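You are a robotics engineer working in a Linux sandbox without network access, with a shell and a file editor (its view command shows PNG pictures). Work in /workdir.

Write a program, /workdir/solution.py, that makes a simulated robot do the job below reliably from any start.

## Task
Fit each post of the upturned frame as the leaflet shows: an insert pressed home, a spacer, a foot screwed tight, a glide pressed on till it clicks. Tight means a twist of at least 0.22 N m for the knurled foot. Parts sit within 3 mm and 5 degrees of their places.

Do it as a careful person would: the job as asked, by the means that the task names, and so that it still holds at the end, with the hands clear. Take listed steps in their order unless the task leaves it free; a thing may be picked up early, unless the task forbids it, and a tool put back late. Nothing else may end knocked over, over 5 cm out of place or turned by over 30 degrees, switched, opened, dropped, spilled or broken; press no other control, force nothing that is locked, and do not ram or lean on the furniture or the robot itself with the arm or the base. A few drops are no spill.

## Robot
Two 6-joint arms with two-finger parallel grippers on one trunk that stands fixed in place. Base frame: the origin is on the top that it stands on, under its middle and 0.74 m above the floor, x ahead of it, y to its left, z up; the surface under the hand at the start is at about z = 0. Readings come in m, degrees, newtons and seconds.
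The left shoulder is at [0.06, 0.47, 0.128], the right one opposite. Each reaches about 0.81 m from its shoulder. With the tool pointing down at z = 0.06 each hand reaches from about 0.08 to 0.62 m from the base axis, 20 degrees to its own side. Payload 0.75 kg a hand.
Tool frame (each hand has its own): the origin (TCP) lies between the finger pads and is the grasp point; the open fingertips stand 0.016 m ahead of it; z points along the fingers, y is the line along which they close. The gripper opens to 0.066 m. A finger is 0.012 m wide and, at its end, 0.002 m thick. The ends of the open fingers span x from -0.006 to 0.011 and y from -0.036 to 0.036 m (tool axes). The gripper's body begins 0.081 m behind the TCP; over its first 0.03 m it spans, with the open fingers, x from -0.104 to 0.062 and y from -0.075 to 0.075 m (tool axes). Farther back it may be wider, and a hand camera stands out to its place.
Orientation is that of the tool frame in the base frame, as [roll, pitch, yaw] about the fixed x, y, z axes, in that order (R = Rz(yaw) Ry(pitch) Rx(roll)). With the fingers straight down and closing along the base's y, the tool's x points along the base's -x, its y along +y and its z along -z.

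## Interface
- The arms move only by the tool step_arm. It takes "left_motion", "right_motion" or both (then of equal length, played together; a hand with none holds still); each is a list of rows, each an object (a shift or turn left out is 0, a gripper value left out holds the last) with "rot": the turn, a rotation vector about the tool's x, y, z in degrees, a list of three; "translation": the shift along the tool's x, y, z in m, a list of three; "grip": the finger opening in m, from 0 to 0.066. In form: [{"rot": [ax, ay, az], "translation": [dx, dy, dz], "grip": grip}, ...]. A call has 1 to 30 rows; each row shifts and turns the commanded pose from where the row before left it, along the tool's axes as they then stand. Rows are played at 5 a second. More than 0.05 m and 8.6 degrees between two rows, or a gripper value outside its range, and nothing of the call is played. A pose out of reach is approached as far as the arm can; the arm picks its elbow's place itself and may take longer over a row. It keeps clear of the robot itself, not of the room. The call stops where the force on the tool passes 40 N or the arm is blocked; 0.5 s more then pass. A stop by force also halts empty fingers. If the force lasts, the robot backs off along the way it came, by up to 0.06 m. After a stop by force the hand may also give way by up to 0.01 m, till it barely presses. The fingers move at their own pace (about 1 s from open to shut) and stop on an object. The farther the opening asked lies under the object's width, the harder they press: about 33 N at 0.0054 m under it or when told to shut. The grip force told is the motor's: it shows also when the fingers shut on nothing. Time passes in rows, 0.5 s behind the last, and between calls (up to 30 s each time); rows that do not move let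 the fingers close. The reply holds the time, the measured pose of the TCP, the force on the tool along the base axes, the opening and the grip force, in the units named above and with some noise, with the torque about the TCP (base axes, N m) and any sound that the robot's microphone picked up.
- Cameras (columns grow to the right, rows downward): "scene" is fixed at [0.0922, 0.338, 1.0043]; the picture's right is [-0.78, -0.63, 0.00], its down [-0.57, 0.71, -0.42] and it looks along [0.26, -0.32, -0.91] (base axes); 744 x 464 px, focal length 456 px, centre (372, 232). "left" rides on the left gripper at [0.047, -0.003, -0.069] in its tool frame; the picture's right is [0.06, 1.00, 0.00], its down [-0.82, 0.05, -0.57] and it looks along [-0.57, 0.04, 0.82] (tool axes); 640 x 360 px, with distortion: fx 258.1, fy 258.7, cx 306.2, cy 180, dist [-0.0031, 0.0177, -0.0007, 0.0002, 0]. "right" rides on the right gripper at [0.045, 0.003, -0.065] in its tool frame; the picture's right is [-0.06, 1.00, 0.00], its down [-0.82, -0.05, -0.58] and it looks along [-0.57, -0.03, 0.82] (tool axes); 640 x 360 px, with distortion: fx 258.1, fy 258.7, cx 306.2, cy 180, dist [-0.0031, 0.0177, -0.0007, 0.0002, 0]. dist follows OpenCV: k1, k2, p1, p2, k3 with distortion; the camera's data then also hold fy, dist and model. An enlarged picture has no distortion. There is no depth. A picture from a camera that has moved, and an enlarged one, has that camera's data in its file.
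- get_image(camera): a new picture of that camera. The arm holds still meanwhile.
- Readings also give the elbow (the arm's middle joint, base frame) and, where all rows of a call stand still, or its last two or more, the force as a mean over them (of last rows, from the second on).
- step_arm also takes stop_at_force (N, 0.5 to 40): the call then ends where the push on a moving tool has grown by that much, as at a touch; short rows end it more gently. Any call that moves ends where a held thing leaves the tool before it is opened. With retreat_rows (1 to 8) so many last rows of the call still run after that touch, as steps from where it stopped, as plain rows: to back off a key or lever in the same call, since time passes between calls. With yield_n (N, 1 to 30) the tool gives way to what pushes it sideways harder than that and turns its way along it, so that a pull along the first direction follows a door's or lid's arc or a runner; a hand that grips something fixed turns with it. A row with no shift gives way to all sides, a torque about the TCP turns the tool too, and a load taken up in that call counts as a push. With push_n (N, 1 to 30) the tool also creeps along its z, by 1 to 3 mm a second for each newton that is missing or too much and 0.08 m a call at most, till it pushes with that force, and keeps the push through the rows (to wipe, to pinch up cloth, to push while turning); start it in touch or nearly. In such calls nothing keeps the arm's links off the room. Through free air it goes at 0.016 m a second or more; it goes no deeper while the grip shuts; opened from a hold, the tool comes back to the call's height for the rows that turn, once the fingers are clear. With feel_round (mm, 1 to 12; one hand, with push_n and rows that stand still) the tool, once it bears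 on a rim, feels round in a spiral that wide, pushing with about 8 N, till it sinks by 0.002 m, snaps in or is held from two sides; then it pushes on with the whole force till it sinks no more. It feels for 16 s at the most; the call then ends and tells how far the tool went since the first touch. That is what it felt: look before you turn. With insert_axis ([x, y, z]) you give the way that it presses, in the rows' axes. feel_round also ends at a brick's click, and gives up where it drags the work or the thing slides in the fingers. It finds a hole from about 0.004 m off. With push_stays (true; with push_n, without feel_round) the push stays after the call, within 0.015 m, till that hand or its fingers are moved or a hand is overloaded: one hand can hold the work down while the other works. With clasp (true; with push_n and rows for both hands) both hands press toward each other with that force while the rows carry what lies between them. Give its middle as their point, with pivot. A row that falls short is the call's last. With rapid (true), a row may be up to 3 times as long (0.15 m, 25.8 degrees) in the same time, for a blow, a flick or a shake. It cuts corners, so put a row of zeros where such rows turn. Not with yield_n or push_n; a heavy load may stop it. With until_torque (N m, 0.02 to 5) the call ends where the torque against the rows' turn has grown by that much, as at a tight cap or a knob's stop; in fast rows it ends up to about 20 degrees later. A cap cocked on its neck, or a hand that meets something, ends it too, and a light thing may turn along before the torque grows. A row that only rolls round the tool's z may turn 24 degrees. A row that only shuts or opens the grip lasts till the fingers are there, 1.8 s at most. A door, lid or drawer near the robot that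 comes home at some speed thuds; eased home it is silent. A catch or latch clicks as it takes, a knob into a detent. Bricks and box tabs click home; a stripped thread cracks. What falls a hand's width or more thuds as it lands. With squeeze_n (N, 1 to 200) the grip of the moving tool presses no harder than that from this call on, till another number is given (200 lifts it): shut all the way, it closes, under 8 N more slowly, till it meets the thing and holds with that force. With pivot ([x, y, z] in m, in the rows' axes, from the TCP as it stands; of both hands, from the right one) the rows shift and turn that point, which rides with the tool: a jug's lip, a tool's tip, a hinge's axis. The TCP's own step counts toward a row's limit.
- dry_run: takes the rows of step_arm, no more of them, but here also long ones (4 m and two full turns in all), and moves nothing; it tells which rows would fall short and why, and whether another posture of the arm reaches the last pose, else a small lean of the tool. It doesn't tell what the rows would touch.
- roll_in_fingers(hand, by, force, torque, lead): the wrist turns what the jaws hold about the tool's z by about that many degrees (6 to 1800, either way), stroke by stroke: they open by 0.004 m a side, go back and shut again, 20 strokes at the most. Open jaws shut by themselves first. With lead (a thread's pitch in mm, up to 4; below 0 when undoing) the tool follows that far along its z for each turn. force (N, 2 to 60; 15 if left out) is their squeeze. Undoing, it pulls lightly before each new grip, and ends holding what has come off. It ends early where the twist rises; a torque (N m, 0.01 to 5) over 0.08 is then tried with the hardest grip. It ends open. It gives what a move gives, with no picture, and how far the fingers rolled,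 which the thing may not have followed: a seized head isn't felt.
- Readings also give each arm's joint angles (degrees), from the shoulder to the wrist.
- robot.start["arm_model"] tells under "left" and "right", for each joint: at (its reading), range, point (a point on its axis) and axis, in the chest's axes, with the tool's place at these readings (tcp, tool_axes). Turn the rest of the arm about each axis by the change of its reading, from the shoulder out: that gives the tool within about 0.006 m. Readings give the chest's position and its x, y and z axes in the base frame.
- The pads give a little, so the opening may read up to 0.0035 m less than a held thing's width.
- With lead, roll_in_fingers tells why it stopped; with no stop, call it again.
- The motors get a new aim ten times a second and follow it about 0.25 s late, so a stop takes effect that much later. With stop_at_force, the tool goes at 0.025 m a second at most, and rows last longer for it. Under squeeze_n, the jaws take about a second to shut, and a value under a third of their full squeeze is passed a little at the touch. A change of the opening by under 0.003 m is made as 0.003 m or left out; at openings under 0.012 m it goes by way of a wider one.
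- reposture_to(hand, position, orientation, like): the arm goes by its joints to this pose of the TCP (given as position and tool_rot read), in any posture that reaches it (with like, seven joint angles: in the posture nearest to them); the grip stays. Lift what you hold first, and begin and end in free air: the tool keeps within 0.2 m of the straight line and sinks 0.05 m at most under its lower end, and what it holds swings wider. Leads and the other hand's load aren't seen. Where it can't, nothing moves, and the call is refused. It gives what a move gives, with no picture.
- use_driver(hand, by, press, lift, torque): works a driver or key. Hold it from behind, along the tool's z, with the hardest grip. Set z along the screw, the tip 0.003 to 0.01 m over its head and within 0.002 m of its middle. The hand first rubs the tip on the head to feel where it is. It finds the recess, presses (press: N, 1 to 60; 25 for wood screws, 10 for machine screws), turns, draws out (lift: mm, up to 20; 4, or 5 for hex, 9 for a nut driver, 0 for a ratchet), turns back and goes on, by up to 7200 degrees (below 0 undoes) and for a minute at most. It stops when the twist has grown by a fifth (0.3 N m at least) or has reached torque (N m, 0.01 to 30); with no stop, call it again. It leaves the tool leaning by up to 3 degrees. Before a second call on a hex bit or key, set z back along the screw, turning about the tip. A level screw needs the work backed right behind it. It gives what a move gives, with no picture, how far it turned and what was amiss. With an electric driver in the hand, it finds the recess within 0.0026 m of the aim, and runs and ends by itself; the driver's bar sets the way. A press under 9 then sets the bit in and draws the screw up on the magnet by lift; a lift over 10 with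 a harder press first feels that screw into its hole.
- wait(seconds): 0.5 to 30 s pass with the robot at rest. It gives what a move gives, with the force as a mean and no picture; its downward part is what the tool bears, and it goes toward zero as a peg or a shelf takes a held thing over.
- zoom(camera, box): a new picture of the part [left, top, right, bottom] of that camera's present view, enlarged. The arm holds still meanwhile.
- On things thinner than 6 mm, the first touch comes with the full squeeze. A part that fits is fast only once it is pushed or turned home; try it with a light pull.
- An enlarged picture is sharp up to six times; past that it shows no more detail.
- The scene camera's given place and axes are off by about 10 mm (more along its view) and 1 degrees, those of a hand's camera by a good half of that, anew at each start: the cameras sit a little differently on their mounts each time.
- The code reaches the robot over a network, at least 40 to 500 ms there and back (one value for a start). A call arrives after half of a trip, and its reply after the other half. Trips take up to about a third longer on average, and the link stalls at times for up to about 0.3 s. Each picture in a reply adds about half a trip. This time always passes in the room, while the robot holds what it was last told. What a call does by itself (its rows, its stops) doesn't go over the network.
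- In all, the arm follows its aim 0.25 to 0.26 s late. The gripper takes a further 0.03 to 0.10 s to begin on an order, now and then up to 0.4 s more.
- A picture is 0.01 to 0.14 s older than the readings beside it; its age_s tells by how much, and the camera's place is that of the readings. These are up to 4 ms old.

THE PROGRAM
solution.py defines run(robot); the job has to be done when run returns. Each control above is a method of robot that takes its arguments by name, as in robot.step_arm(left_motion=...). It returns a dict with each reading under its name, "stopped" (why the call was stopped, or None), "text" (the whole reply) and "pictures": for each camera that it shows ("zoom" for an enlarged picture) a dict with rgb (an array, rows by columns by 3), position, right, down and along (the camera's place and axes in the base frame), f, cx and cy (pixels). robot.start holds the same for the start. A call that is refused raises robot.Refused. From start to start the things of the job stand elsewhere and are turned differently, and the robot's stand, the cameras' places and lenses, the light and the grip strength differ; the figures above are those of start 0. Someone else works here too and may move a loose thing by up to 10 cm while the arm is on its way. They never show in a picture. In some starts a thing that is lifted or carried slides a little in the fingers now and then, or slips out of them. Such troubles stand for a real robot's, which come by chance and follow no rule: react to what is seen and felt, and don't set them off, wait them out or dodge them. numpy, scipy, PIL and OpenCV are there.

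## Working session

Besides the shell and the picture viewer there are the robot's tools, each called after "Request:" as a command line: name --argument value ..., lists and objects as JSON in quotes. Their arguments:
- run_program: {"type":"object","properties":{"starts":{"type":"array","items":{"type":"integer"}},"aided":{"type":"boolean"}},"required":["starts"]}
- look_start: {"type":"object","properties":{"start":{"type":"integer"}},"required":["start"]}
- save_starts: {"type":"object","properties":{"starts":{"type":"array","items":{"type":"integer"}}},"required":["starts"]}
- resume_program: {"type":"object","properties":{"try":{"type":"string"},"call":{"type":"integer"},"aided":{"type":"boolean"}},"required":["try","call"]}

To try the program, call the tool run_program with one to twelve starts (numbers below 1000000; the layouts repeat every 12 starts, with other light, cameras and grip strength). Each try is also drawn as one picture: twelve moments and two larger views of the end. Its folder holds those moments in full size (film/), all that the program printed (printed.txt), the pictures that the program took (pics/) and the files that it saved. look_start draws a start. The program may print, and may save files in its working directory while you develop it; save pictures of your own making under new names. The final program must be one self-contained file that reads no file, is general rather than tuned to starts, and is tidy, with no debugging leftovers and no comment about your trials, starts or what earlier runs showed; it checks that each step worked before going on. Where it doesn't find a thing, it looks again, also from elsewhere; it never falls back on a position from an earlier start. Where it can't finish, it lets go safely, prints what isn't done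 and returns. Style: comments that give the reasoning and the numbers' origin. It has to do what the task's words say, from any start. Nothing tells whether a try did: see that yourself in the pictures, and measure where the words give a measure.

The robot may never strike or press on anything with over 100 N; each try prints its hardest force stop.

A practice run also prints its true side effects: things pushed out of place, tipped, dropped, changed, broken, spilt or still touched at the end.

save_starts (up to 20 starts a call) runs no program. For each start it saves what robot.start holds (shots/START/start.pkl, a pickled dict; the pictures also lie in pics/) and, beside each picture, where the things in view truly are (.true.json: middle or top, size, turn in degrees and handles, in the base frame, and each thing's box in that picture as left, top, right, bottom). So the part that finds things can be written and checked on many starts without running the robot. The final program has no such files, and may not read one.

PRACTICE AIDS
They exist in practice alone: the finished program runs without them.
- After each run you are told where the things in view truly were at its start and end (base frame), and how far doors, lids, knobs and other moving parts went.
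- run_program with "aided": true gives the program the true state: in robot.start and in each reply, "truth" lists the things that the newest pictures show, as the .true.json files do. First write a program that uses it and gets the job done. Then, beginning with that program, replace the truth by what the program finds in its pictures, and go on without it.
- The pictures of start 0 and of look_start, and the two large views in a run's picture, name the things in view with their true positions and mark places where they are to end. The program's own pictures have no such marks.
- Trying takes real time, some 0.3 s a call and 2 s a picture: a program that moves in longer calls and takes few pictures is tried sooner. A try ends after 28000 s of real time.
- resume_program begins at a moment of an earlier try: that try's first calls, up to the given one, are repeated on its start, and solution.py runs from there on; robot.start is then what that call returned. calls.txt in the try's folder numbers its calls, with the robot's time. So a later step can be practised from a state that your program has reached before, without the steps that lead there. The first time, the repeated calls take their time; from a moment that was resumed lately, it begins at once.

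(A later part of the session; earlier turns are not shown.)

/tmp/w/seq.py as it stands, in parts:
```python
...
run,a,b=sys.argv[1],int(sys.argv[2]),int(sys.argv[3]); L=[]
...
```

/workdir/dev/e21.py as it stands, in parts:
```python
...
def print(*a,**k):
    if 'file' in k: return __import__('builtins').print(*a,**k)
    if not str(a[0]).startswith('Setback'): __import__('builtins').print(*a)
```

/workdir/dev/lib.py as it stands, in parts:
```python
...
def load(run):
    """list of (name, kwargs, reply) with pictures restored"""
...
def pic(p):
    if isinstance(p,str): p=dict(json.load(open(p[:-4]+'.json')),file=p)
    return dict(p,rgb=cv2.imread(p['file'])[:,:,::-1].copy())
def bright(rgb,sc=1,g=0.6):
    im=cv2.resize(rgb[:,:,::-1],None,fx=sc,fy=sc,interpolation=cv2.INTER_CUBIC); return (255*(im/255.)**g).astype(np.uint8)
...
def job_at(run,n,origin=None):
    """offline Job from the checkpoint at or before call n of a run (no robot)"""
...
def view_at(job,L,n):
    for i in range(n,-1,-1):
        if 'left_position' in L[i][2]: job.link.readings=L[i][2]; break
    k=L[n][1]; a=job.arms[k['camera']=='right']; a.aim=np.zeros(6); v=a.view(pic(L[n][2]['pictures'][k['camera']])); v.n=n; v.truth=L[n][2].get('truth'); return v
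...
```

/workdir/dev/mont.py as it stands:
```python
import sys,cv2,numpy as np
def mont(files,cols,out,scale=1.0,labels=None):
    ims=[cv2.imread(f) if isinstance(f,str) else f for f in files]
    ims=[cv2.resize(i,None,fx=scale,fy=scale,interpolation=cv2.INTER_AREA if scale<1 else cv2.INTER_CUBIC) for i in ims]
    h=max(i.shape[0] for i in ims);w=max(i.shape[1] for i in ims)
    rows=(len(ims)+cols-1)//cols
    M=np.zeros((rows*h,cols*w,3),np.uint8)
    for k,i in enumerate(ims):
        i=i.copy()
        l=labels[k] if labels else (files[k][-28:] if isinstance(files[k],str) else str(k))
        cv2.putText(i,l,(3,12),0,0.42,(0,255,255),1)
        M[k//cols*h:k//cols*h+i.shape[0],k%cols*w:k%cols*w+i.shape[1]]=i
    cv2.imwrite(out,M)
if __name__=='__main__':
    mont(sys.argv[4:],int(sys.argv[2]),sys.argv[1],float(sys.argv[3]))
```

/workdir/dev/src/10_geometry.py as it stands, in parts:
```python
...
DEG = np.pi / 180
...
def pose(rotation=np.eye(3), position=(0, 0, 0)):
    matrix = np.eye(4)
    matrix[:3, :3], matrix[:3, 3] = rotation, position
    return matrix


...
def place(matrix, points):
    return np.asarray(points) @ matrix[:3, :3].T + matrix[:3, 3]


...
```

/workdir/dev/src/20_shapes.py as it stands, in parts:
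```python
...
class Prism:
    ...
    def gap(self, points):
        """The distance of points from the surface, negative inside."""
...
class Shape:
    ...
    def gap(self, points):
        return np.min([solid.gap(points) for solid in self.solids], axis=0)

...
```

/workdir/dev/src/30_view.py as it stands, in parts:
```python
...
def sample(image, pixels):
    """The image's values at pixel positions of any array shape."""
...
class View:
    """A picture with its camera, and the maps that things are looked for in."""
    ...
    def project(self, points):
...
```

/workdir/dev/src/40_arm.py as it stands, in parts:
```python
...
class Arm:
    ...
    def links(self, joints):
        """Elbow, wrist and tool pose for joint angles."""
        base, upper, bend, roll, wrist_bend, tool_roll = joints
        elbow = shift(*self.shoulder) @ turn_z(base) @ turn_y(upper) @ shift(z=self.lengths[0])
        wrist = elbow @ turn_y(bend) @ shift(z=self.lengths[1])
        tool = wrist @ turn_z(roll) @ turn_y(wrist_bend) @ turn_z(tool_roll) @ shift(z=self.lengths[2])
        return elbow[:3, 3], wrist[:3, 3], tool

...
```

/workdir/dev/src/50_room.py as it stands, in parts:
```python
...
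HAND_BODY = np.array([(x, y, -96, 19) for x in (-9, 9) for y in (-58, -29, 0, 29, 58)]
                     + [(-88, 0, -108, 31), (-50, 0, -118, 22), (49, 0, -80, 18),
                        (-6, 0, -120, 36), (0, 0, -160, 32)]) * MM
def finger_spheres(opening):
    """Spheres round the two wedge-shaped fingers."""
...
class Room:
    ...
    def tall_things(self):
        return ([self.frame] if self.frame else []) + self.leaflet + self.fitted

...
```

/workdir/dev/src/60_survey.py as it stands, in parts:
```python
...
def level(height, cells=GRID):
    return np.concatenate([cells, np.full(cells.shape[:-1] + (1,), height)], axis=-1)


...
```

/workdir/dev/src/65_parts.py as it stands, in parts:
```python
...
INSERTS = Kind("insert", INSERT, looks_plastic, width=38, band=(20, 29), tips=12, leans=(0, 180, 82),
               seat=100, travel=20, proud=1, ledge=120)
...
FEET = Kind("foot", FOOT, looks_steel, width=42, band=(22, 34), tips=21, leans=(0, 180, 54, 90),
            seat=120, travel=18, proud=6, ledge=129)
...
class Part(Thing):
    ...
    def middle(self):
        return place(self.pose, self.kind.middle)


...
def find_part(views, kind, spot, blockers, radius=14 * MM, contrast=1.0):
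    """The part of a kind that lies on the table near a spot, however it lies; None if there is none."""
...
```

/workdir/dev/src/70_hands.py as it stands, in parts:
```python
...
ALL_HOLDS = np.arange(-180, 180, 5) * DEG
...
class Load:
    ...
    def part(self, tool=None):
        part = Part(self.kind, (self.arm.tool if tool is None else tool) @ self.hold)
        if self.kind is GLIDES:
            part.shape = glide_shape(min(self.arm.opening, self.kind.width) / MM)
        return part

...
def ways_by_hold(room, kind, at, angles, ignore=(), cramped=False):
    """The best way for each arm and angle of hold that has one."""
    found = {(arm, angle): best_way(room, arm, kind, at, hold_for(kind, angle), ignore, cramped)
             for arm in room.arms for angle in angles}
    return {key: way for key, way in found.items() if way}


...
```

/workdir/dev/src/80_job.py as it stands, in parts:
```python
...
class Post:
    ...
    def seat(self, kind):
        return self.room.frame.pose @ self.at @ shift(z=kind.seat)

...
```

```bash
cd /workdir/dev; cat src/40_arm.py src/50_room.py
```

```text
# ---------------------------------------------------------------------------
# Arms
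# ---------------------------------------------------------------------------

OPEN = 0.066
# How far each joint trails its aim for friction; measured on long moves in free air.
FRICTION = np.array([0.22, 0.36, 0.4, 0.08, 0.07, 0.3]) * DEG
# The joints' springs in N m per radian; from aim and force readings while pressing on a post.
STIFFNESS = np.array([43, 265, 227, 10, 37, 10])
FINGERTIP = np.array([4, 0, 16]) * MM     # the middle between the fingers' ends, in the tool frame
# A finger as its hand's camera sees it; y counts outward from the pad.
FINGER_OUTLINE = np.array([[9, 0, 16], [-1, 0, 16], [19.5, 24, -35], [-29, 10, -45],
                           [19.5, 90, -35], [-29, 90, -45]]) * MM


class Link:
    """The robot, its newest readings, and the sounds heard since `heard` was last emptied."""

    def __init__(self, robot):
        self.robot, self.readings, self.heard = robot, robot.start, ""

    def call(self, name, **arguments):
        try:
            reply = getattr(self.robot, name)(**arguments)
        except self.robot.Refused as refusal:
            raise Trouble(f"{name} was refused: {refusal}") from None
        if "left_position" in reply:
            self.readings = reply
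        self.heard += str(reply.get("heard", ""))
        if reply.get("heard") or reply.get("stopped"): P('    !',self.robot.n,reply.get("heard"),reply.get("stopped")) #D
        return reply

    def has_snapped(self):
        return "snap" in self.heard or "click" in self.heard


class Arm:
    """One arm: its geometry, what its readings are off by, and how to move it.

    Joint vectors hold: turn of the base, lean of the upper arm, bend of the elbow, roll of the
    forearm, bend of the wrist, roll of the tool. They are always as the motors read them; poses
    are always the true ones unless named "read".
    """

    def __init__(self, link, side):
        self.link, self.side = link, side
        start = link.robot.start
        model = start["arm_model"][side]
        points = np.array(model["point"])
        self.shoulder = points[1] + start["chest position"]
        self.lengths = np.linalg.norm(np.diff([*points[[1, 3, 5]], model["tcp"]], axis=0), axis=1)
        # Six joint offsets, the shift of the arm's base, and shift and turn of the camera.
        self.errors, self.calibrated = np.zeros(15), False
        self.aim = self.solve(self.read_pose(), np.zeros(6))
        ranges = np.array(model["range"])[[0, 1, 3, 4, 5, 6]] * DEG
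        pitching = np.array([0, 1, 1, 0, 1, 0])
        zero = (self.aim - np.array(model["at"])[[0, 1, 3, 4, 5, 6]] * DEG) * pitching
        self.limits = ranges + zero[:, None]
        # Leaning back any farther, the upper arm meets the base.
        self.limits[1, 0] = -75 * DEG
        self.mount = inverse(self.read_pose()) @ camera_pose(start["pictures"][side])
        # The joints are sent to `goal` by aiming at `aim`; `sense` is the way that each last moved.
        self.goal, self.sense, self.bias = self.aim, np.zeros(6), np.zeros(6)
        self.sure = self.parked = False
        self.pressing, self.load = 0.0, None
        self.first_view = self.view(start["pictures"][side])

    def links(self, joints):
        """Elbow, wrist and tool pose for joint angles."""
        base, upper, bend, roll, wrist_bend, tool_roll = joints
        elbow = shift(*self.shoulder) @ turn_z(base) @ turn_y(upper) @ shift(z=self.lengths[0])
        wrist = elbow @ turn_y(bend) @ shift(z=self.lengths[1])
        tool = wrist @ turn_z(roll) @ turn_y(wrist_bend) @ turn_z(tool_roll) @ shift(z=self.lengths[2])
        return elbow[:3, 3], wrist[:3, 3], tool

    def solve(self, tool, near):
        """Joint angles for a tool pose (elbow up); beyond the arm's length the elbow is straight."""
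        upper, fore, hand = self.lengths
        wrist = tool[:3, 3] - hand * tool[:3, 2] - self.shoulder
        span = np.linalg.norm(wrist)
        cosine = np.clip((span ** 2 - upper ** 2 - fore ** 2) / (2 * upper * fore), -1, 1)
        base, bend = heading(wrist), np.arccos(cosine)
        rise = np.arccos(wrist[2] / span) - np.arctan2(fore * np.sin(bend), upper + fore * cosine)
        rest = (turn_z(base) @ turn_y(rise + bend)).T @ pose(tool[:3, :3])
        joints = np.array([base, rise, bend, np.arctan2(rest[1, 2], rest[0, 2]), lean(rest),
                           np.arctan2(rest[2, 1], -rest[2, 0])])
        return near + wrap(joints - near)

    def tool_at(self, joints, errors=None):
        errors = self.errors if errors is None else errors
        return shift(*errors[6:9]) @ self.links(joints + errors[:6])[2]

    def camera_at(self, joints, errors=None):
        errors = self.errors if errors is None else errors
        return self.tool_at(joints, errors) @ self.mount @ from_vector(errors[9:])

    def solve_true(self, tool, near=np.zeros(6)):
        return self.solve(shift(*-self.errors[6:9]) @ tool, near) - self.errors[:6]

    def joints_for(self, tool, spare=6 * DEG):
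        """Joint angles that put the tool there with some range to spare, or None."""
        joints = self.solve_true(tool)
        within = np.all((joints > self.limits[:, 0] + spare) & (joints < self.limits[:, 1] - spare))
        # A nearly straight elbow or wrist swings about for small moves of the tool.
        # So does the base if the wrist is nearly above it.
        steady = min(joints[2], joints[4]) > 2.5 * spare and self.outreach(joints) > 35 * MM
        return joints if within and steady else None

    def outreach(self, joints):
        """How far the wrist stands out from the axis of the arm's base."""
        return np.sin(np.cumsum(joints[..., 1:3], axis=-1)) @ self.lengths[:2]

    def reading(self, name):
        return self.link.readings[f"{self.side}_{name}"]

    def read_pose(self):
        attitude = Rotation.from_euler("xyz", self.reading("tool_rot"), degrees=True)
        return pose(attitude.as_matrix(), self.reading("position"))

    @property
    def joints(self):
        return self.solve(self.read_pose(), self.aim)

    @property
    def tool(self):
        return self.tool_at(self.joints)

    @property
    def opening(self):
        return self.reading("grip_width")

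    def lead(self, joints):
        """How far the aim has to lie from joint angles for the joints to come to rest there."""
        elbow, wrist, tool = self.links(joints)
        forearm, hand = wrist - elbow, tool[:3, 2]
        across = turn_z(joints[0])[:3, 1]
        axes = [across, across, unit(forearm), unit(np.cross(forearm, hand))]
        # Weights pull on the shoulder, elbow, forearm and wrist; these levers give degrees of sag.
        weights = [2.3 * (elbow - self.shoulder) + 1.7 * forearm + 0.25 * hand,
                   1.8 * forearm + 0.25 * hand, 0.6 * hand, 0.6 * hand]
        sag = (np.cross(weights, UP) * axes).sum(axis=1) * DEG
        # What the fingertips press on bends the joints the other way. Aiming lower instead would
        # push sideways as well, by up to half as much.
        levers = place(tool, FINGERTIP) - np.array([self.shoulder, elbow, wrist, wrist])
        give = (np.cross(levers, UP) * axes).sum(axis=1) * self.pressing / STIFFNESS[1:5]
        return np.r_[0, sag - give, 0] + FRICTION * self.sense + self.bias

    def rows_through(self, path, pace=1.0):
        """Rows that take the joints along a path, of at most 30 mm and 6 degrees times the pace."""
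        rows, last = [], self.links(self.aim)[2]
        for goal in path:
            fine = [self.links(joints)[2] for joints in np.linspace(self.goal, goal, 5)]
            steps = np.array([to_vector(inverse(a) @ b) for a, b in zip(fine, fine[1:])])
            length = 4 * max(np.linalg.norm(steps[:, :3], axis=1).max() / (30 * MM),
                             np.linalg.norm(steps[:, 3:], axis=1).max() / (6 * DEG))
            self.sense = np.where(np.abs(goal - self.goal) > 0.06 * DEG, np.sign(goal - self.goal), self.sense)
            for joints in np.linspace(self.goal, goal, int(length / pace) + 2)[1:]:
                self.aim = joints + self.lead(joints)
                following = self.links(self.aim)[2]
                step = to_vector(inverse(last) @ following)
                rows.append({"translation": step[:3].tolist(), "rot": (step[3:] / DEG).tolist()})
                last = following
            self.goal = goal
        return rows

    def play(self, rows, **options):
        for first in range(0, len(rows), 30):
            reply = self.link.call("step_arm", **{f"{self.side}_motion": rows[first:first + 30]},
                                   **options)
            fell_short = "out of reach" in reply["text"]
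            if reply["stopped"] or fell_short or "push_n" in options:
                self.lose_aim()
            if self.load and not self.load.is_held():
                raise Trouble(f"the {self.load.kind.name} has slipped out of the fingers")
            if fell_short:
                raise Trouble(f"the {self.side} hand was sent where it cannot go")
            if reply["stopped"]:
                break
        return reply

    def lose_aim(self):
        """After a stop or a felt move, the robot aims at about where the tool has got to."""
        self.goal, self.sure, self.pressing = self.joints, False, 0.0
        self.aim = self.goal + self.lead(self.goal)

    def regain_aim(self):
        """Rows only shift the aim, so where it is unknown it is set anew; only in free air."""
        if not self.sure:
            self.goal, self.sense, self.bias = self.joints, np.zeros(6), np.zeros(6)
            self.aim = self.goal + self.lead(self.goal)
            aim = self.links(self.aim)[2]
            self.link.call("reposture_to", hand=self.side, position=aim[:3, 3].tolist(),
                           orientation=Rotation.from_matrix(aim[:3, :3]).as_euler("xyz", degrees=True).tolist(),
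                           like=list(self.reading("joint angles")))
            self.sure = True

    def follow(self, path, pace=1.0, **options):
        return self.play(self.rows_through(path, pace), **options)

    def line(self, *tools):
        """Joint vectors along straight lines from the present goal through tool poses."""
        path, joints = [], self.goal
        for start, end in zip((self.tool_at(joints), *tools), tools):
            for share in np.linspace(0, 1, int(distance(start, end) / (25 * MM)) + 2)[1:]:
                joints = self.solve_true(between(start, end, share), joints)
                path.append(joints)
        return path

    def go(self, *tools, pace=0.4, **options):
        return self.follow(self.line(*tools), pace, **options)

    def miss(self, tool):
        """Where the fingertips are from where they should be."""
        return place(self.tool, FINGERTIP) - place(tool, FINGERTIP)

    def come_down_to(self, tool, tolerance, tries=4, back=UP, depth_counts=0.7):
        """Come slowly to a pose from 8 mm back, again with the aim put right, until it is met.

        A joint that is only nudged sticks and jumps, so each one gets a run-up that is longer than
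        its friction. The end of such a move repeats to about 1 mm.
        """
        goal = self.solve_true(tool, self.goal)
        run_up = self.solve_true(shift(*8 * MM * back) @ tool, goal) - goal
        rise = np.array([place(self.tool_at(goal + step), FINGERTIP) - place(tool, FINGERTIP)
                         for step in np.eye(6) * DEG]) @ back
        least = 1.5 * FRICTION + 0.1 * DEG
        run_up = np.where(np.abs(run_up) > least, run_up, np.where(rise < -0.2 * MM, -least, least))
        for attempt in range(tries):
            if attempt:
                self.bias = self.bias + max(1 - 0.2 * attempt, 0.5) * (goal - self.joints)
            rows = self.rows_through([goal + run_up], 0.3) + [{}]
            self.sense = -np.sign(run_up)
            rows += self.rows_through(np.linspace(goal + run_up, goal, 13)[1:])
            stopped = self.play(rows, stop_at_force=25)["stopped"]
            miss = self.miss(tool)
            short = miss @ back
            if not attempt: first=short #D
            # In free air the hand ends up to 13 mm off at full reach, but feels next to nothing.
            if stopped or short > (6 if self.reading("ft_force") @ back > 8 else 20) * MM:
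                raise Trouble(f"the {self.side} hand met something {short / MM:.0f} mm too early")
            if np.linalg.norm(miss - (1 - depth_counts) * short * back) < tolerance * (1 + attempt / 4):
                break
        P('   cdt',attempt+1,(miss*1e3).round(1),round(first*1e3,1)) #D

    def sink_to(self, tool):
        """Go straight down by steps to a pose's height; tells if nothing was in the way."""
        # In free air the tool falls up to 5 mm farther behind its aim, and feels up to 6 N.
        most_lag = max(self.miss(self.tool_at(self.goal))[2], 0) + 6 * MM
        while self.miss(tool)[2] > 0.7 * MM:
            aimed = self.tool_at(self.goal)
            if self.miss(aimed)[2] > most_lag or self.reading("ft_force")[2] > 9:
                return False
            step = np.clip(self.miss(tool)[2], 1.5 * MM, 3.5 * MM)
            if self.go(shift(z=-step) @ aimed, pace=0.07, stop_at_force=25)["stopped"]:
                return False
        return True

    def is_allowed(self, path, opening):
        """Whether the robot's own check for self-collision lets the arm go along a path."""
        corners = [self.goal, *path]
        path = np.vstack([np.linspace(a, b, 28 // len(path) + 1)[1:] for a, b in zip(corners, corners[1:])])
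        rows = [dict(row, grip=float(opening)) for row in copy.copy(self).rows_through(path, pace=100)]
        return "short" not in self.link.call("dry_run", **{f"{self.side}_motion": rows})["text"]

    def back_off(self):
        """Take a hand that is down among things straight up."""
        self.pressing = 0
        tool = self.tool_at(self.goal)
        if tool[2, 3] < 0.22:
            self.go(shift(z=40 * MM) @ tool, pace=0.3)

    def press(self, force):
        """Go over gently to pressing straight down with about that force."""
        rows = []
        for self.pressing in np.linspace(self.pressing, force, int(abs(force - self.pressing) / 3) + 2)[1:]:
            rows += self.rows_through([self.goal])
        self.play(rows + [{}] * 3)

    def grip(self, opening, **options):
        return self.play([{"grip": float(opening)}], **options)

    def look(self):
        # The joints creep on for a moment after a move, and a picture is up to 0.14 s old.
        self.play([{}])
        return self.view(self.link.call("get_image", camera=self.side)["pictures"][self.side])

    def view(self, picture):
        view = View(picture)
        # The camera's given place and the tool's reading disagree by up to 1 mm. Moves are judged
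        # by the reading, so views are placed by it as well.
        view.arm, view.opening, view.joints = self, self.opening, self.joints
        return self.register(view)

    def preview(self, joints):
        """A stand-in for the view from other joint angles, to tell what it would show."""
        view = copy.copy(self.first_view)
        view.pose = self.camera_at(joints)
        return view

    def register(self, view):
        """Give a view its camera's true pose, and blank out the fingers."""
        view.pose, view.hidden = self.camera_at(view.joints), np.zeros_like(view.hidden)
        for side in (1, -1):
            corners = (FINGER_OUTLINE + [0, view.opening / 2, 0]) * [1, side, 1]
            pixels = view.project(place(self.tool_at(view.joints), corners))
            cv2.fillConvexPoly(view.hidden, cv2.convexHull(pixels.round().astype(np.int32)), 255)
        # The fingers are 0.09 m from the camera, so each mm that it is off moves them 3 pixels.
        margin = 6 if self.calibrated else 25
        view.hidden = cv2.dilate(view.hidden, cv2.getStructuringElement(cv2.MORPH_ELLIPSE, (2 * margin + 1,) * 2))
        return view


# ---------------------------------------------------------------------------
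# Keeping clear
# ---------------------------------------------------------------------------

CLUTTER_TOP = 45 * MM    # nothing that lies about on the table (tubes, block, parts) is higher
BODY_MARGIN = 5 * MM     # the hand's body is known less well than its fingertips
FOREARM_RADIUS, UPPER_ARM_RADIUS = 35 * MM, 55 * MM

# Spheres (x, y, z, radius in mm, tool frame) round crossbar, cameras, motor and wrist.
HAND_BODY = np.array([(x, y, -96, 19) for x in (-9, 9) for y in (-58, -29, 0, 29, 58)]
                     + [(-88, 0, -108, 31), (-50, 0, -118, 22), (49, 0, -80, 18),
                        (-6, 0, -120, 36), (0, 0, -160, 32)]) * MM


def finger_spheres(opening):
    """Spheres round the two wedge-shaped fingers."""
    spheres = []
    for back in (1, 8, 17, 28, 40, 54, 74):
        radius = 1 + 0.235 * min(back, 60)
        low, high = max(-2 - 0.44 * back, -27), min(9 + 0.3 * back, 25)
        spheres += [(x, side * (opening / 2 / MM + radius), 16 - back, radius)
                    for x in np.linspace(low + radius, high - radius, 3) for side in (1, -1)]
    return np.array(spheres) * MM


def block(x_range, y_range, top):
    """An upright box on the table, as an obstacle; sizes in m."""
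    (x0, x1), (y0, y1) = x_range, y_range
    box = Prism((x1 - x0) / 2 / MM, (y1 - y0) / 2 / MM, 1, -100, top / MM)
    return Thing(Shape([box]), shift((x0 + x1) / 2, (y0 + y1) / 2))


# About how far each joint moves the hand's outermost parts per radian.
JOINT_LEVERS = np.array([0.5, 0.5, 0.35, 0.2, 0.2, 0.12])


def detours():
    """Joint offsets for two via points: none, higher and higher arches, then swerves at random."""
    # Leaning the upper arm back lifts the hand and never takes it out of reach.
    lift = np.array([0, -1, 0, 0, 0, 0])
    for lifts in sorted(itertools.product((0, 6, 12, 20, 30, 42), repeat=2), key=sum):
        yield np.outer(lifts, lift) * DEG
    random = np.random.default_rng(0)
    for size in np.linspace(10, 35, 400) * DEG:
        yield size * (lift + random.normal(size=(2, 6)) * [0.4, 0.5, 0.7, 0.2, 0.6, 0.7])


class Room:
    """What is known to stand on the table, and ways round it."""

    def __init__(self, arms):
        self.arms = arms
        # The robot refuses to bring a hand nearer to an arm's base than this, as dry runs tell.
        mount = Shape([disc(109, 0, 45), disc(98, 0, 80), disc(82, 0, 105), disc(64, 0, 155)])
        self.robot = [Thing(Shape([disc(50, 0, 900)]), np.eye(4))]
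        self.robot += [Thing(mount, shift(*arm.shoulder[:2])) for arm in arms]
        # Until frame and leaflets are found, all the space that they might take up is avoided.
        self.unexplored = [block((-1, 1), (-1, 1), 0.15), block((0.49, 1), (-1, 1), 0.28)]
        self.frame, self.leaflet = None, []
        self.loose, self.fitted = [], []
        # Tool poses at which a grasp has failed, and the place where a part last went missing.
        self.balked, self.lost_at = [], None

    def tall_things(self):
        return ([self.frame] if self.frame else []) + self.leaflet + self.fitted

    def clearance(self, arm, path, opening, ignore=(), load=None):
        """For each joint vector, how far the arm (with a load) is from everything."""
        fingers = finger_spheres(opening)
        if load:
            fingers = np.vstack([fingers, load.spheres()])
        hand = np.vstack([fingers, HAND_BODY])
        radii = np.r_[hand[:, 3], np.full(6, FOREARM_RADIUS)]

        def centres_at(joints):
            elbow, wrist, tool = arm.links(joints)
            return np.vstack([place(tool, hand[:, :3]), np.linspace(wrist, elbow, 6)])

        centres = np.array([centres_at(joints + arm.errors[:6]) for joints in path]) + arm.errors[6:9]
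        is_body = np.arange(len(radii)) >= len(fingers)
        gaps = np.where(is_body, centres[..., 2] - CLUTTER_TOP / 2, np.inf)
        for thing in self.unexplored + self.tall_things() + self.loose:
            if thing not in ignore:
                gaps = np.minimum(gaps, thing.gap(centres))
        gaps -= is_body * BODY_MARGIN
        # The robot keeps clear of itself by its own readings, so those count here.
        centres = np.array([centres_at(joints) for joints in path])
        for thing in self.robot:
            gaps = np.minimum(gaps, thing.gap(centres))
        upper = unit(centres[:, -1:] - arm.shoulder)
        reach = centres[:, :len(hand)] - arm.shoulder
        aside = reach - upper * np.maximum((reach * upper).sum(axis=2, keepdims=True), 0)
        gaps[:, :len(hand)] = np.minimum(gaps[:, :len(hand)], np.linalg.norm(aside, axis=2) - UPPER_ARM_RADIUS)
        return (gaps - radii).min(axis=1)

    def route(self, arm, goal):
        """Joint vectors that lead to the goal with room to spare."""
        start, opening = arm.joints, arm.opening
        ends = self.clearance(arm, [start, goal], opening, load=arm.load)
        tips = [place(arm.tool_at(joints), FINGERTIP)[2] for joints in (start, goal)]
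        for detour in detours():
            vias = np.clip([start, goal] + detour, *(arm.limits + np.array([6, -6]) * DEG).T)
            corners = [start, *vias, goal]
            path = np.vstack([np.linspace(a, b, int(np.abs(b - a) @ JOINT_LEVERS / (20 * MM)) + 2)
                              for a, b in zip(corners, corners[1:])])
            # The tool trails and sags on the way, so it needs 25 mm, and less only near its ends.
            along = np.r_[0, np.cumsum(np.abs(np.diff(path, axis=0)) @ JOINT_LEVERS)]
            needed = np.minimum(25 * MM, np.minimum(ends[0] + along / 8, ends[1] + (along[-1] - along) / 8))
            heights = np.array([place(arm.tool_at(joints), FINGERTIP)[2] for joints in path])
            if (vias[:, [2, 4]].min() > 10 * DEG and heights.min() > min(2 * CLUTTER_TOP, *tips) - 3 * MM
                    and arm.outreach(path).min() > min(60 * MM, *arm.outreach(path[[0, -1]])) - 3 * MM
                    and np.all(self.clearance(arm, path, opening, load=arm.load) > needed - 3 * MM)):
                return [*vias, goal]
        raise Trouble(f"the {arm.side} hand has no free way")

    def travel(self, arm, goal):
        """Take an arm to joint angles; the other one makes way first."""
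        for other in self.arms:
            if other is not arm and not other.parked:
                self.park(other)
        self.move(arm, goal)

    def move(self, arm, goal):
        arm.regain_aim()
        arm.bias, arm.parked = np.zeros(6), False
        stopped = arm.follow(self.route(arm, goal))["stopped"]
        if stopped:
            raise Trouble(f"the {arm.side} arm was stopped on its way: {stopped}")

    def park(self, arm):
        """Put the hand high up, ahead of its own shoulder and a little outward."""
        outward = np.sign(arm.shoulder[1]) * 12 * DEG
        spot = arm.shoulder[:2] + 0.28 * np.array([np.cos(outward), np.sin(outward)])
        self.move(arm, arm.joints_for(shift(*spot, 0.30) @ tool_attitude(outward, 15 * DEG)))
        arm.parked = True
```

```bash
cd /workdir; cat > /tmp/w/f3.py <<'E'
exec(open('/workdir/dev/lib.py').read())
L=load('023_start5'); job=job_at('023_start5',913); room=job.room; arm=job.arms[1]
for n in (912,913,940,968,1018):
    job.link.readings=L[n][2]; j=arm.joints; print(n,(j/DEG).round(),(arm.tool[:3,3]*1e3).round(),arm.tool[:3,2].round(2),L[n][2]['right_ft_force'],L[n][2]['right_torque'])
    el,wr,tool=arm.links(j+arm.errors[:6]); hand=np.vstack([finger_spheres(.04),HAND_BODY]); C=np.vstack([place(tool,hand[:,:3]),np.linspace(wr,el,6)])+arm.errors[6:9]; R=np.r_[hand[:,3],np.full(6,.035)]
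    for t in [room.frame]+room.leaflet+room.fitted:
        g=t.gap(C)-R
        if g.min()<.04: print('  ',getattr(getattr(t,'kind',None),'name','thing'),(t.pose[:3,3]*1e3).round(),round(g.min()*1e3),g.argmin(),len(hand))
print([(p.seat(INSERTS)[:2,3]*1e3).round() for p in job.posts],[[k.name for k in p.kinds] for p in job.posts])
print([(t['name'][-6:],t['centre'],t.get('tilt')) for t in L[911][2]['truth']])
v=view_at(job,L,911); cv2.imwrite('/tmp/w/a.png',bright(v.rgb,1.5,.7))
E
python /tmp/w/f3.py | cut -c1-1200; grep -n -A6 "take 902" runs/023_start5/out.txt | cut -c1-200
```

```text
912 [ 51.  37.  55.   4.  60. -16.] [411.  -3. 191.] [ 0.25  0.45 -0.86] [0.0, -0.7, 2.0] [-0.04, 0.03, -0.02]
   spacer [410.  -0. 126.] 36 4 57
913 [ 52.  37.  55.   4.  58. -17.] [409.   3. 191.] [ 0.26  0.47 -0.85] [0.6, 2.3, 9.4] [-0.03, 0.01, 0.0]
   spacer [410.  -0. 126.] 35 5 57
940 [ 62.  50.  33. -30.  85.  57.] [409.   1. 191.] [ 0.53 -0.   -0.85] [-1.6, -0.4, 8.5] [0.06, -0.07, 0.0]
   spacer [410.  -0. 126.] 36 4 57
968 [ 45.  49.  35.  25.  83. -68.] [410.  -0. 190.] [-0.12  0.5  -0.86] [1.9, 1.9, 13.7] [-0.07, -0.04, -0.02]
   spacer [410.  -0. 126.] 35 4 57
1018 [ 65.  36.  54.   4.  83. -32.] [260.  -1. 180.] [-0.01  0.19 -0.98] [0.7, 0.6, 0.7] [-0.02, -0.01, -0.01]
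   insert [260.  -3. 100.] 34 5 57
   spacer [260.  -3. 126.] 26 5 57
[array([255., 247.]), array([260.,  -3.]), array([410.,  -0.]), array([405., 250.])] [['insert', 'spacer'], ['insert', 'spacer'], ['insert', 'spacer'], ['insert', 'spacer', 'foot']]
[(' frame', [0.331, 0.12, 0.06], 0), ('spacer', [0.255, 0.244, 0.132], 180), ('spacer', [0.408, -0.005, 0.139], 101), ('spacer', [0.404, 0.246, 0.132], 0), ('spacer', [0.256, -0.005, 0.132], 0), ('insert', [0.257, -0.005, 0.115], 0), ('d foot', [0.404, 0.246, 0.14], 0), (' glide', [0.477, -0.131, 0.006], 0), ('insert', [0.254, 0.245, 0.115], 0), ('d foot', [0.397, -0.025, 0.215], 1), (' glide', [0.472, -0.04, 0.006], 0), ('insert', [0.407, -0.004, 0.115], 0), ('d foot', [0.336, -0.116, 0.015], 54), (' glide', [0.559, -0.151, 0.006], 0), ('insert', [0.404, 0.246, 0.115], 0), ('d foot', [0.273, -0.185, 0.021], 94)]
344: take 902 foot right [ 115. -266.   21.] 30 9 22 1.52 [-0.5  0.9 -2. ] 53.0
345-   cdt 2 [-0.6  0.8 -0. ] 0.5
346-  gripped 0.0405 28.3
347-  load 911 0.72 193 [ 0.1  0.4 -0.7 -0.   0.5  0.2]
348-  post 911 0.93 164 [-0.5  0.6 -0.2  0.1 -0.  -0.2]
349-TROUBLE 913 the right hand met something 11 mm too early
350-  load 917 0.67 196 [-0.1 -0.1 -0.   0.2 -0.1 -0.2]
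```

View /tmp/w/a.png

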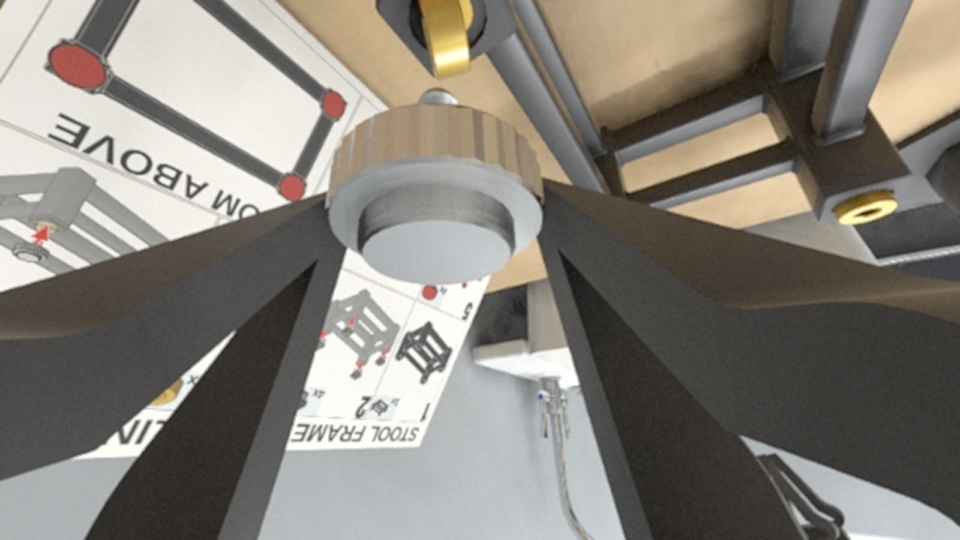

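```bash
cd /workdir; cat > /tmp/w/f4.py <<'E'
exec(open('/workdir/dev/lib.py').read())
ims=[]
for s in range(12):
    p=pic(glob.glob(f'/workdir/shots/{s}/pics/*scene.png')[0]); v=View(p)
    xs=np.arange(.75,-.02,-.0018); ys=np.arange(.25,-.55,-.0018)
    G=np.stack(np.meshgrid(xs,ys,indexing='ij'),-1); G=level(.022,G)
    im=sample(v.rgb,v.project(G))[:,:,::-1].copy(); cv2.putText(im,str(s),(5,20),0,.7,(0,255,0),2); ims.append(im)
cv2.imwrite('/tmp/w/a.png',np.vstack([np.hstack(ims[i:i+4]) for i in (0,4,8)]))
E
python /tmp/w/f4.py
```

```text
(no output)
```

View /tmp/w/a.png

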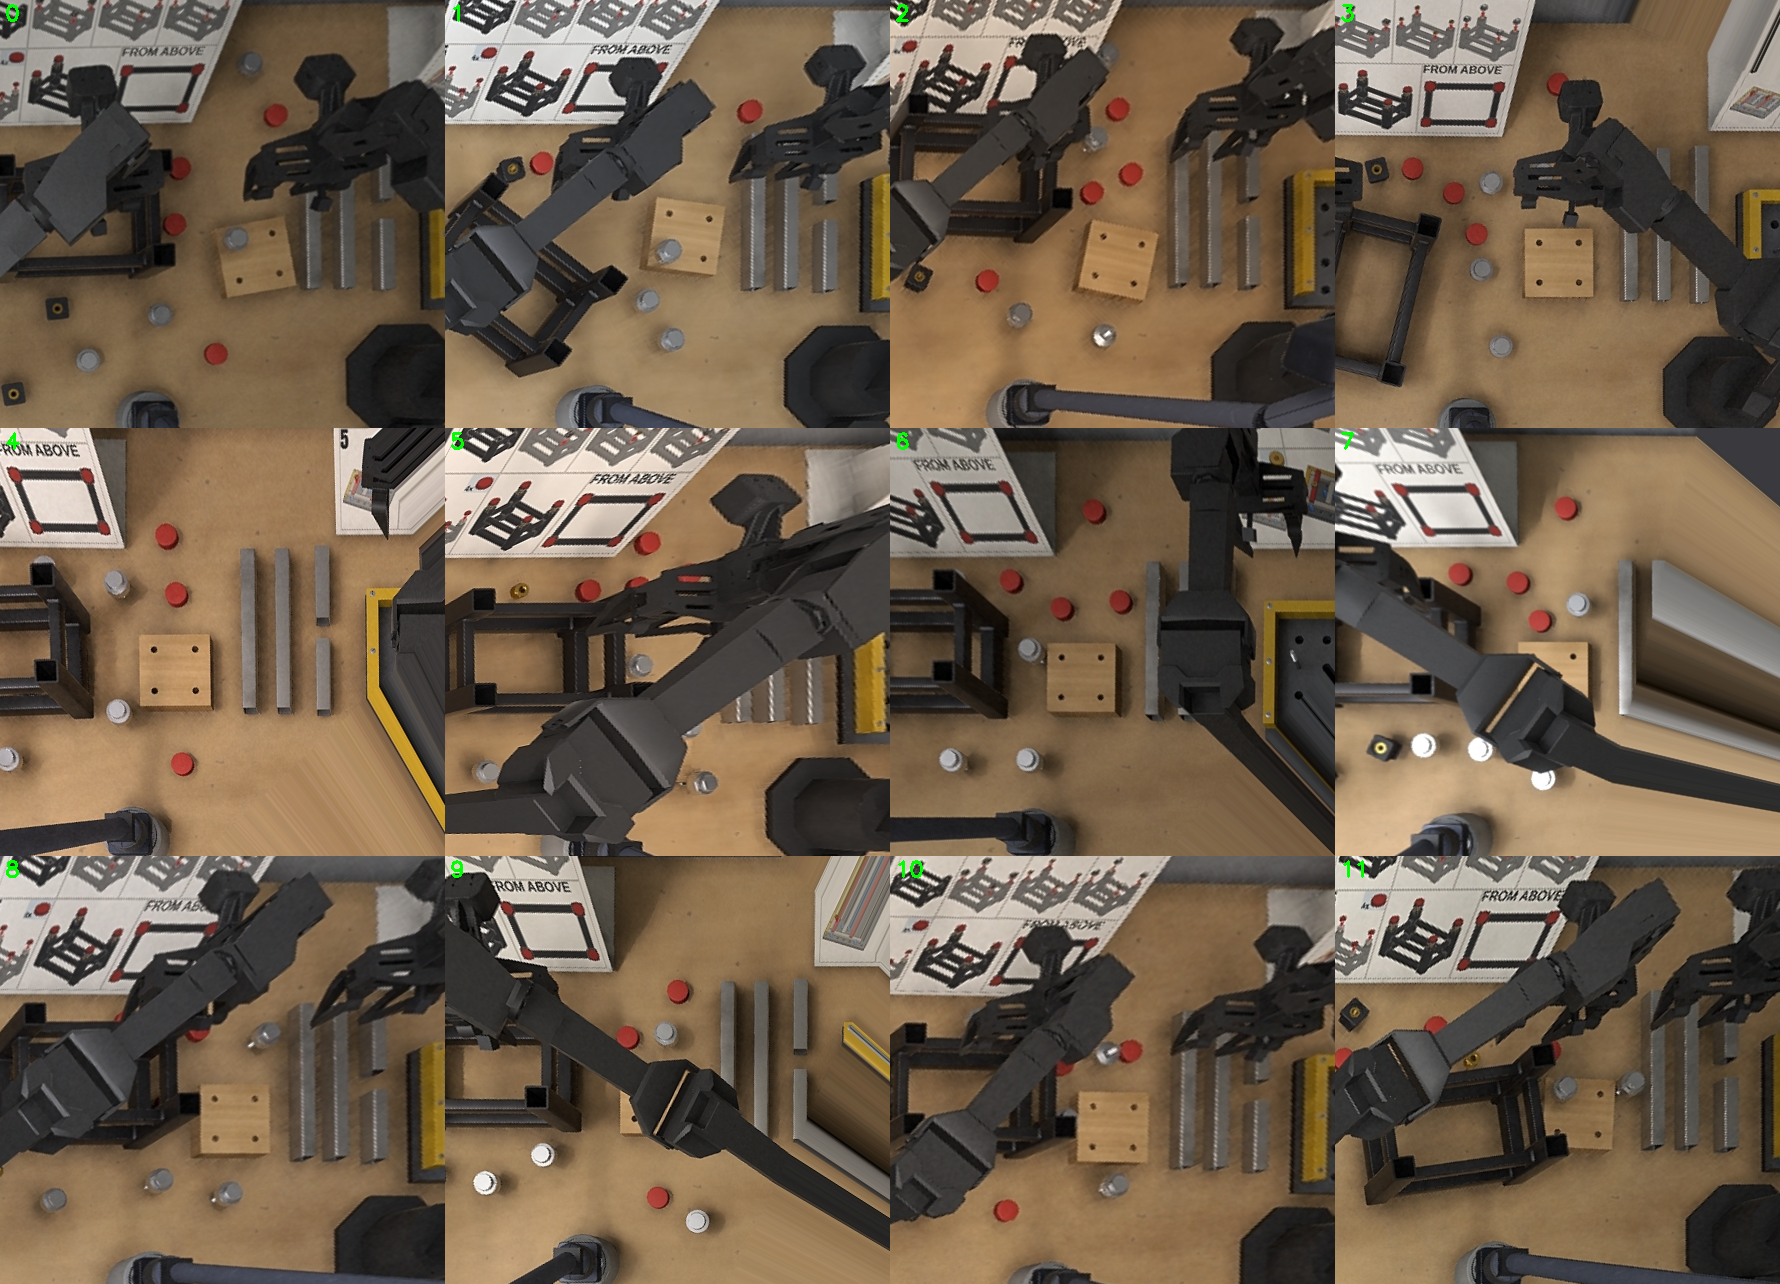

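```bash
cd /workdir; python /tmp/w/seq.py 023_start6 240 600 | cut -c1-200; cat > /tmp/w/f5.py <<'E'
exec(open('/workdir/dev/lib.py').read())
L=load('023_start6'); job=job_at('023_start6',480)
ims=[]
for n in (273,302,480,546):
    while L[n][0]!='get_image': n-=1
    v=view_at(job,L,n); ims.append(bright(v.rgb,1,.6))
cv2.imwrite('/tmp/w/a.png',np.vstack([np.hstack(ims[:2]),np.hstack(ims[2:])]))
for run,ns in (('023_start1',(1295,1604,1726)),('023_start5',(658,))):
    L=load(run)
    for n in ns:
        r=L[n][2]; side='left' if 'left_motion' in L[n][1] else 'right'
        print(run,n,side,len(L[n][1][side+'_motion']),L[n-1][2].get(side+'_position'),r[side+'_position'],r[side+'_joint angles'],[l for l in r['text'].split('\n') if 'reach' in l])
E
python /tmp/w/f5.py | cut -c1-600
```

```text
CK 252 
take 258 insert left [195 -71 24.] 0 1 22 1.77 [0.9 1.5 0.4] 0.4 [([249, 347, 126], 35), ([191, -73, 15], 0)]
DROP 265 insert [409 90 185.] 
T 273 insert is not on its post [([249, 347, 126], 35), ([250, 42, 15], 0)]
take 288 insert left [253 46 24.] 20 20 22 1.64 [0 0.2 0.3] 0.1 
DROP 294 insert [388 139 229.] 
T 302 insert is not on its post [([249, 347, 126], 35), ([291, 241, 15], 0)]
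take 319 insert left [291 245 24.] 10 18 22 1.36 [0.4 -0.1 0.5] 1.2 
T 331 left hand met something 16 mm too early [([249, 347, 127], 35), ([255, 346, 163], 5)]
take 349 insert left [403 490 23.] 0 1 22 1.76 [-0 0.2 0.2] 0.5 [([248, 347, 126], 35), ([405, 485, 15], 0)]
DROP 359 insert [401 98 155.] 
over 365 
over 380 
CK 392 
CK 414 
T 429 insert is no longer where it was [([248, 347, 126], 35)]
T 474 no insert was found 
T 480 insert is not on its post 
T 489 insert is no longer where it was 
T 540 no insert was found 
T 546 insert is not on its post 
T 594 no insert was found 
023_start1 1295 right 5 None [0.2909, 0.0546, 0.1184] [65.5, 57.9, 0.0, 16.4, 2.2, 106.1, 8.1] ['right hand out of reach, approached as far as the arm can: row 1 (row 1: the arm is stretched; short by 0.005 m and 0.0 degrees)']
023_start1 1604 right 10 None [0.287, 0.0576, 0.1621] [66.0, 54.6, 0.0, 14.4, 2.3, 106.7, 9.5] ['right hand out of reach, approached as far as the arm can: row 3 (row 3: the arm is stretched; short by 0.013 m and 1.0 degrees)']
023_start1 1726 right 5 None [0.2893, 0.0575, 0.1164] [65.9, 57.4, 0.0, 17.8, 1.8, 104.7, 8.5] ['right hand out of reach, approached as far as the arm can: row 1 (row 1: the arm is stretched; short by 0.005 m and 0.0 degrees)']
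023_start5 658 left 14 [0.218, 0.4327, 0.0381] [0.2184, 0.4329, 0.0351] [11.8, -24.6, 0.0, 154.1, 1.4, 50.0, -33.4] ["left hand out of reach, approached as far as the arm can: row 1 (row 1: the arm would meet the robot's body; short by 0.005 m and 0.0 degrees)"]
```

View /tmp/w/a.png

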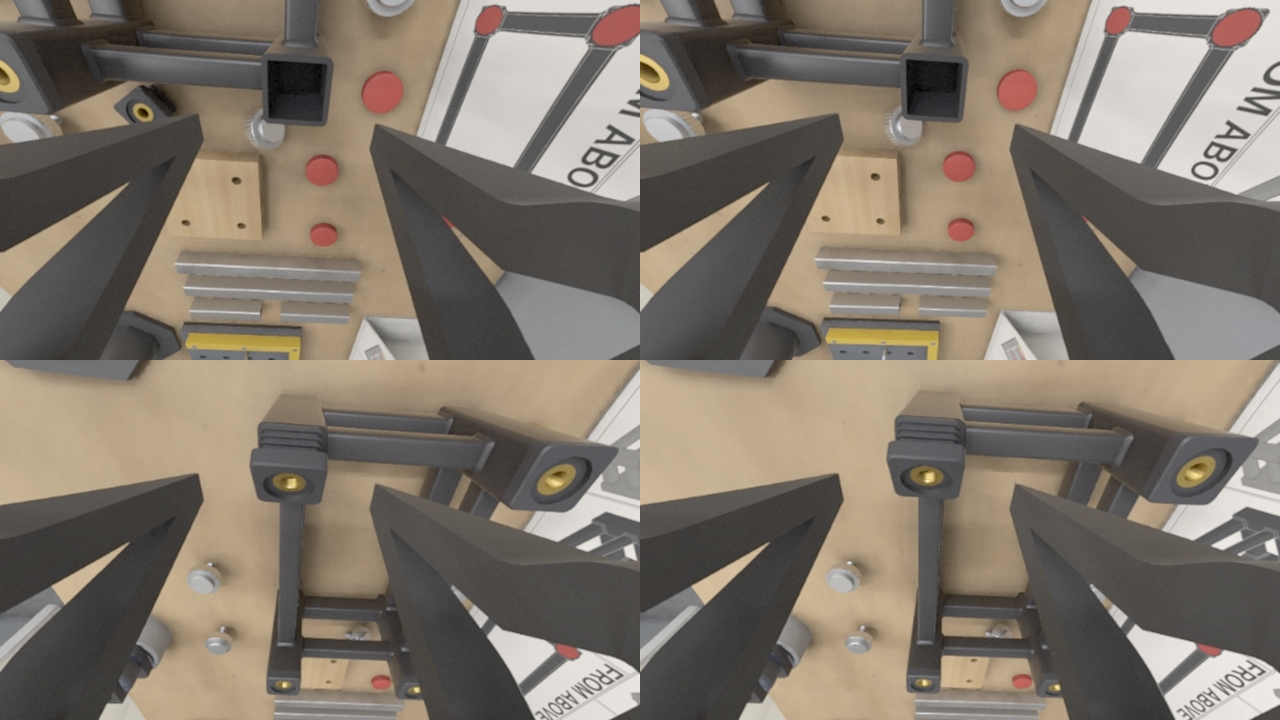

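```bash
cd /workdir; for s in 0 7; do grep -n "no place was found" runs/023_start$s/out.txt | head -1; n=$(grep "no place was found" runs/023_start$s/out.txt | head -1 | awk '{print $2}'); python /tmp/w/seq.py 023_start$s $((n-60)) $n | cut -c1-200; done
```

```text
383:TROUBLE 1008 no place was found to set the foot down
take 959 foot left [450 213 12.] 160 30 11 1.58 [0.6 -1.5 -1.9] 177.7 [([453, 221, 20], 180), ([144, -37, 15], 54)]
DROP 967 foot [479 211 132.] 
take 980 foot left [473 266 18.] 75 25 11 1.27 [-0.8 -0.6 1.5] 54.8 [([474, 283, 15], 54), ([144, -37, 15], 54)]
T 985 hands cannot meet to turn foot over [([488, 303, 74], 54), ([144, -37, 15], 54)]
DROP 992 foot [413 423 38.] 
take 1003 foot left [413 423 19.] 55 1 11 1.66 [-0.7 -0.1 0 ] 53.6 [([419, 431, 15], 54), ([144, -37, 15], 54)]
T 1008 no place was found to set foot down [([415, 431, 85], 54), ([144, -37, 15], 54)]
577:TROUBLE 1372 no place was found to set the foot down
DROP 1317 foot [411 458 34.] 
T 1326 foot has not stayed where it was set down [([420, 453, 15], 54)]
take 1336 foot left [409 458 18.] 40 7 22 1.28 [-0.8 -1.2 0.5] 55.2 
T 1337 left hand was sent where it cannot go 
T 1345 foot is no longer where it was 
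take 1358 foot left [408 456 20.] 30 86 22 1.29 [0.2 0.1 -1.8] 51.2 
T 1359 left hand was sent where it cannot go 
take 1367 foot left [409 456 18.] 55 104 11 1.71 [-0.4 -0.9 0.7] 54.3 
T 1372 no place was found to set foot down [([417, 439, 82], 51)]
```

```bash
cd /workdir; cat > /tmp/w/f6.py <<'E'
exec(open('/workdir/dev/lib.py').read())
for run,n,c in (('023_start0',1003,(.413,.423)),('023_start7',1367,(.409,.456))):
    L=load(run); job=job_at(run,n); room=job.room
    v=view_at(job,L,n); part=find_part([v],FEET,np.array([*c,.02]),room.tall_things(),contrast=.2)
    room.loose=[p for p in room.loose if np.linalg.norm(p.middle[:2]-c)>.03]
    print(run,part.middle,part.pose[:3,2],part.score,[(p.kind.name,(p.middle*1e3).round()) for p in room.loose if np.linalg.norm(p.middle[:2]-c)<.2],room.frame.pose[:2,3],room.leaflet[0].pose[:2,3],room.unexplored[-1].pose[:2,3])
    for cr in (False,True):
        w=ways_by_hold(room,FEET,part.pose,ALL_HOLDS,[part],cr); print(cr,[(a.side[0],round(g/DEG),round(x.cost)) for (a,g),x in w.items()])
for run,ns in (('023_start7',(1337,1359)),):
    L=load(run)
    for n in ns:
        r=L[n][2]; side='left' if 'left_motion' in L[n][1] else 'right'
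        print(run,n,side,len(L[n][1][side+'_motion']),L[n-1][2].get(side+'_position'),r[side+'_position'],r[side+'_joint angles'],[l for l in r['text'].split('\n') if 'reach' in l])
E
python /tmp/w/f6.py | cut -c1-900
```

```text
023_start0 [0.4126 0.423  0.0192] [-0.805   0.0224  0.5928] 1.658742755074655 [] [0.3381 0.1233] [0.5319 0.1042] [0.575 0.775]
False [('l', -85, 12), ('l', -80, 5), ('l', -75, 4), ('l', -70, 3), ('l', -65, 2), ('l', -60, 2), ('l', -55, 1), ('l', -50, 1), ('l', -45, 2), ('l', -40, 4), ('l', -35, 5), ('l', -30, 7), ('l', -25, 14), ('l', 25, 17), ('l', 30, 15), ('l', 35, 13), ('l', 40, 11)]
True [('l', -90, 25), ('l', -85, 12), ('l', -80, 5), ('l', -75, 4), ('l', -70, 3), ('l', -65, 2), ('l', -60, 2), ('l', -55, 1), ('l', -50, 1), ('l', -45, 2), ('l', -40, 3), ('l', -35, 4), ('l', -30, 5), ('l', -25, 11), ('l', -5, 58), ('l', 25, 16), ('l', 30, 12), ('l', 35, 12), ('l', 40, 11)]
023_start7 [0.4081 0.4555 0.019 ] [-0.8124 -0.0166  0.5829] 1.7186109334035637 [] [0.3321 0.1159] [0.5346 0.1148] [0.575 0.78 ]
False [('l', -85, 10), ('l', -80, 6), ('l', -75, 5), ('l', -70, 4), ('l', -65, 3), ('l', -60, 2), ('l', -55, 1), ('l', -50, 1), ('l', -45, 2), ('l', -40, 3), ('l', -35, 4), ('l', -30, 5), ('l', 30, 14), ('l', 35, 12), ('l', 40, 11)]
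True [('l', -90, 24), ('l', -85, 10), ('l', -80, 5), ('l', -75, 4), ('l', -70, 3), ('l', -65, 3), ('l', -60, 2), ('l', -55, 1), ('l', -50, 1), ('l', -45, 2), ('l', -40, 3), ('l', -35, 4), ('l', -30, 5), ('l', 30, 13), ('l', 35, 12), ('l', 40, 11)]
023_start7 1337 left 6 None [0.4048, 0.4507, 0.0686] [-0.8, -3.3, 0.0, 128.4, 11.0, 38.7, -175.0] ['left hand out of reach, approached as far as the arm can: row 6 (row 6: joint 6 at its end (1 is at the shoulder); short by 0.007 m and 3.0 degrees)']
023_start7 1359 left 4 None [0.4016, 0.4517, 0.0643] [3.0, -6.3, 0.0, 134.5, 0.2, 28.1, -175.6] ['left hand out of reach, approached as far as the arm can: row 4 (row 4: joint 6 at its end (1 is at the shoulder); short by 0.007 m and 1.0 degrees)']
```

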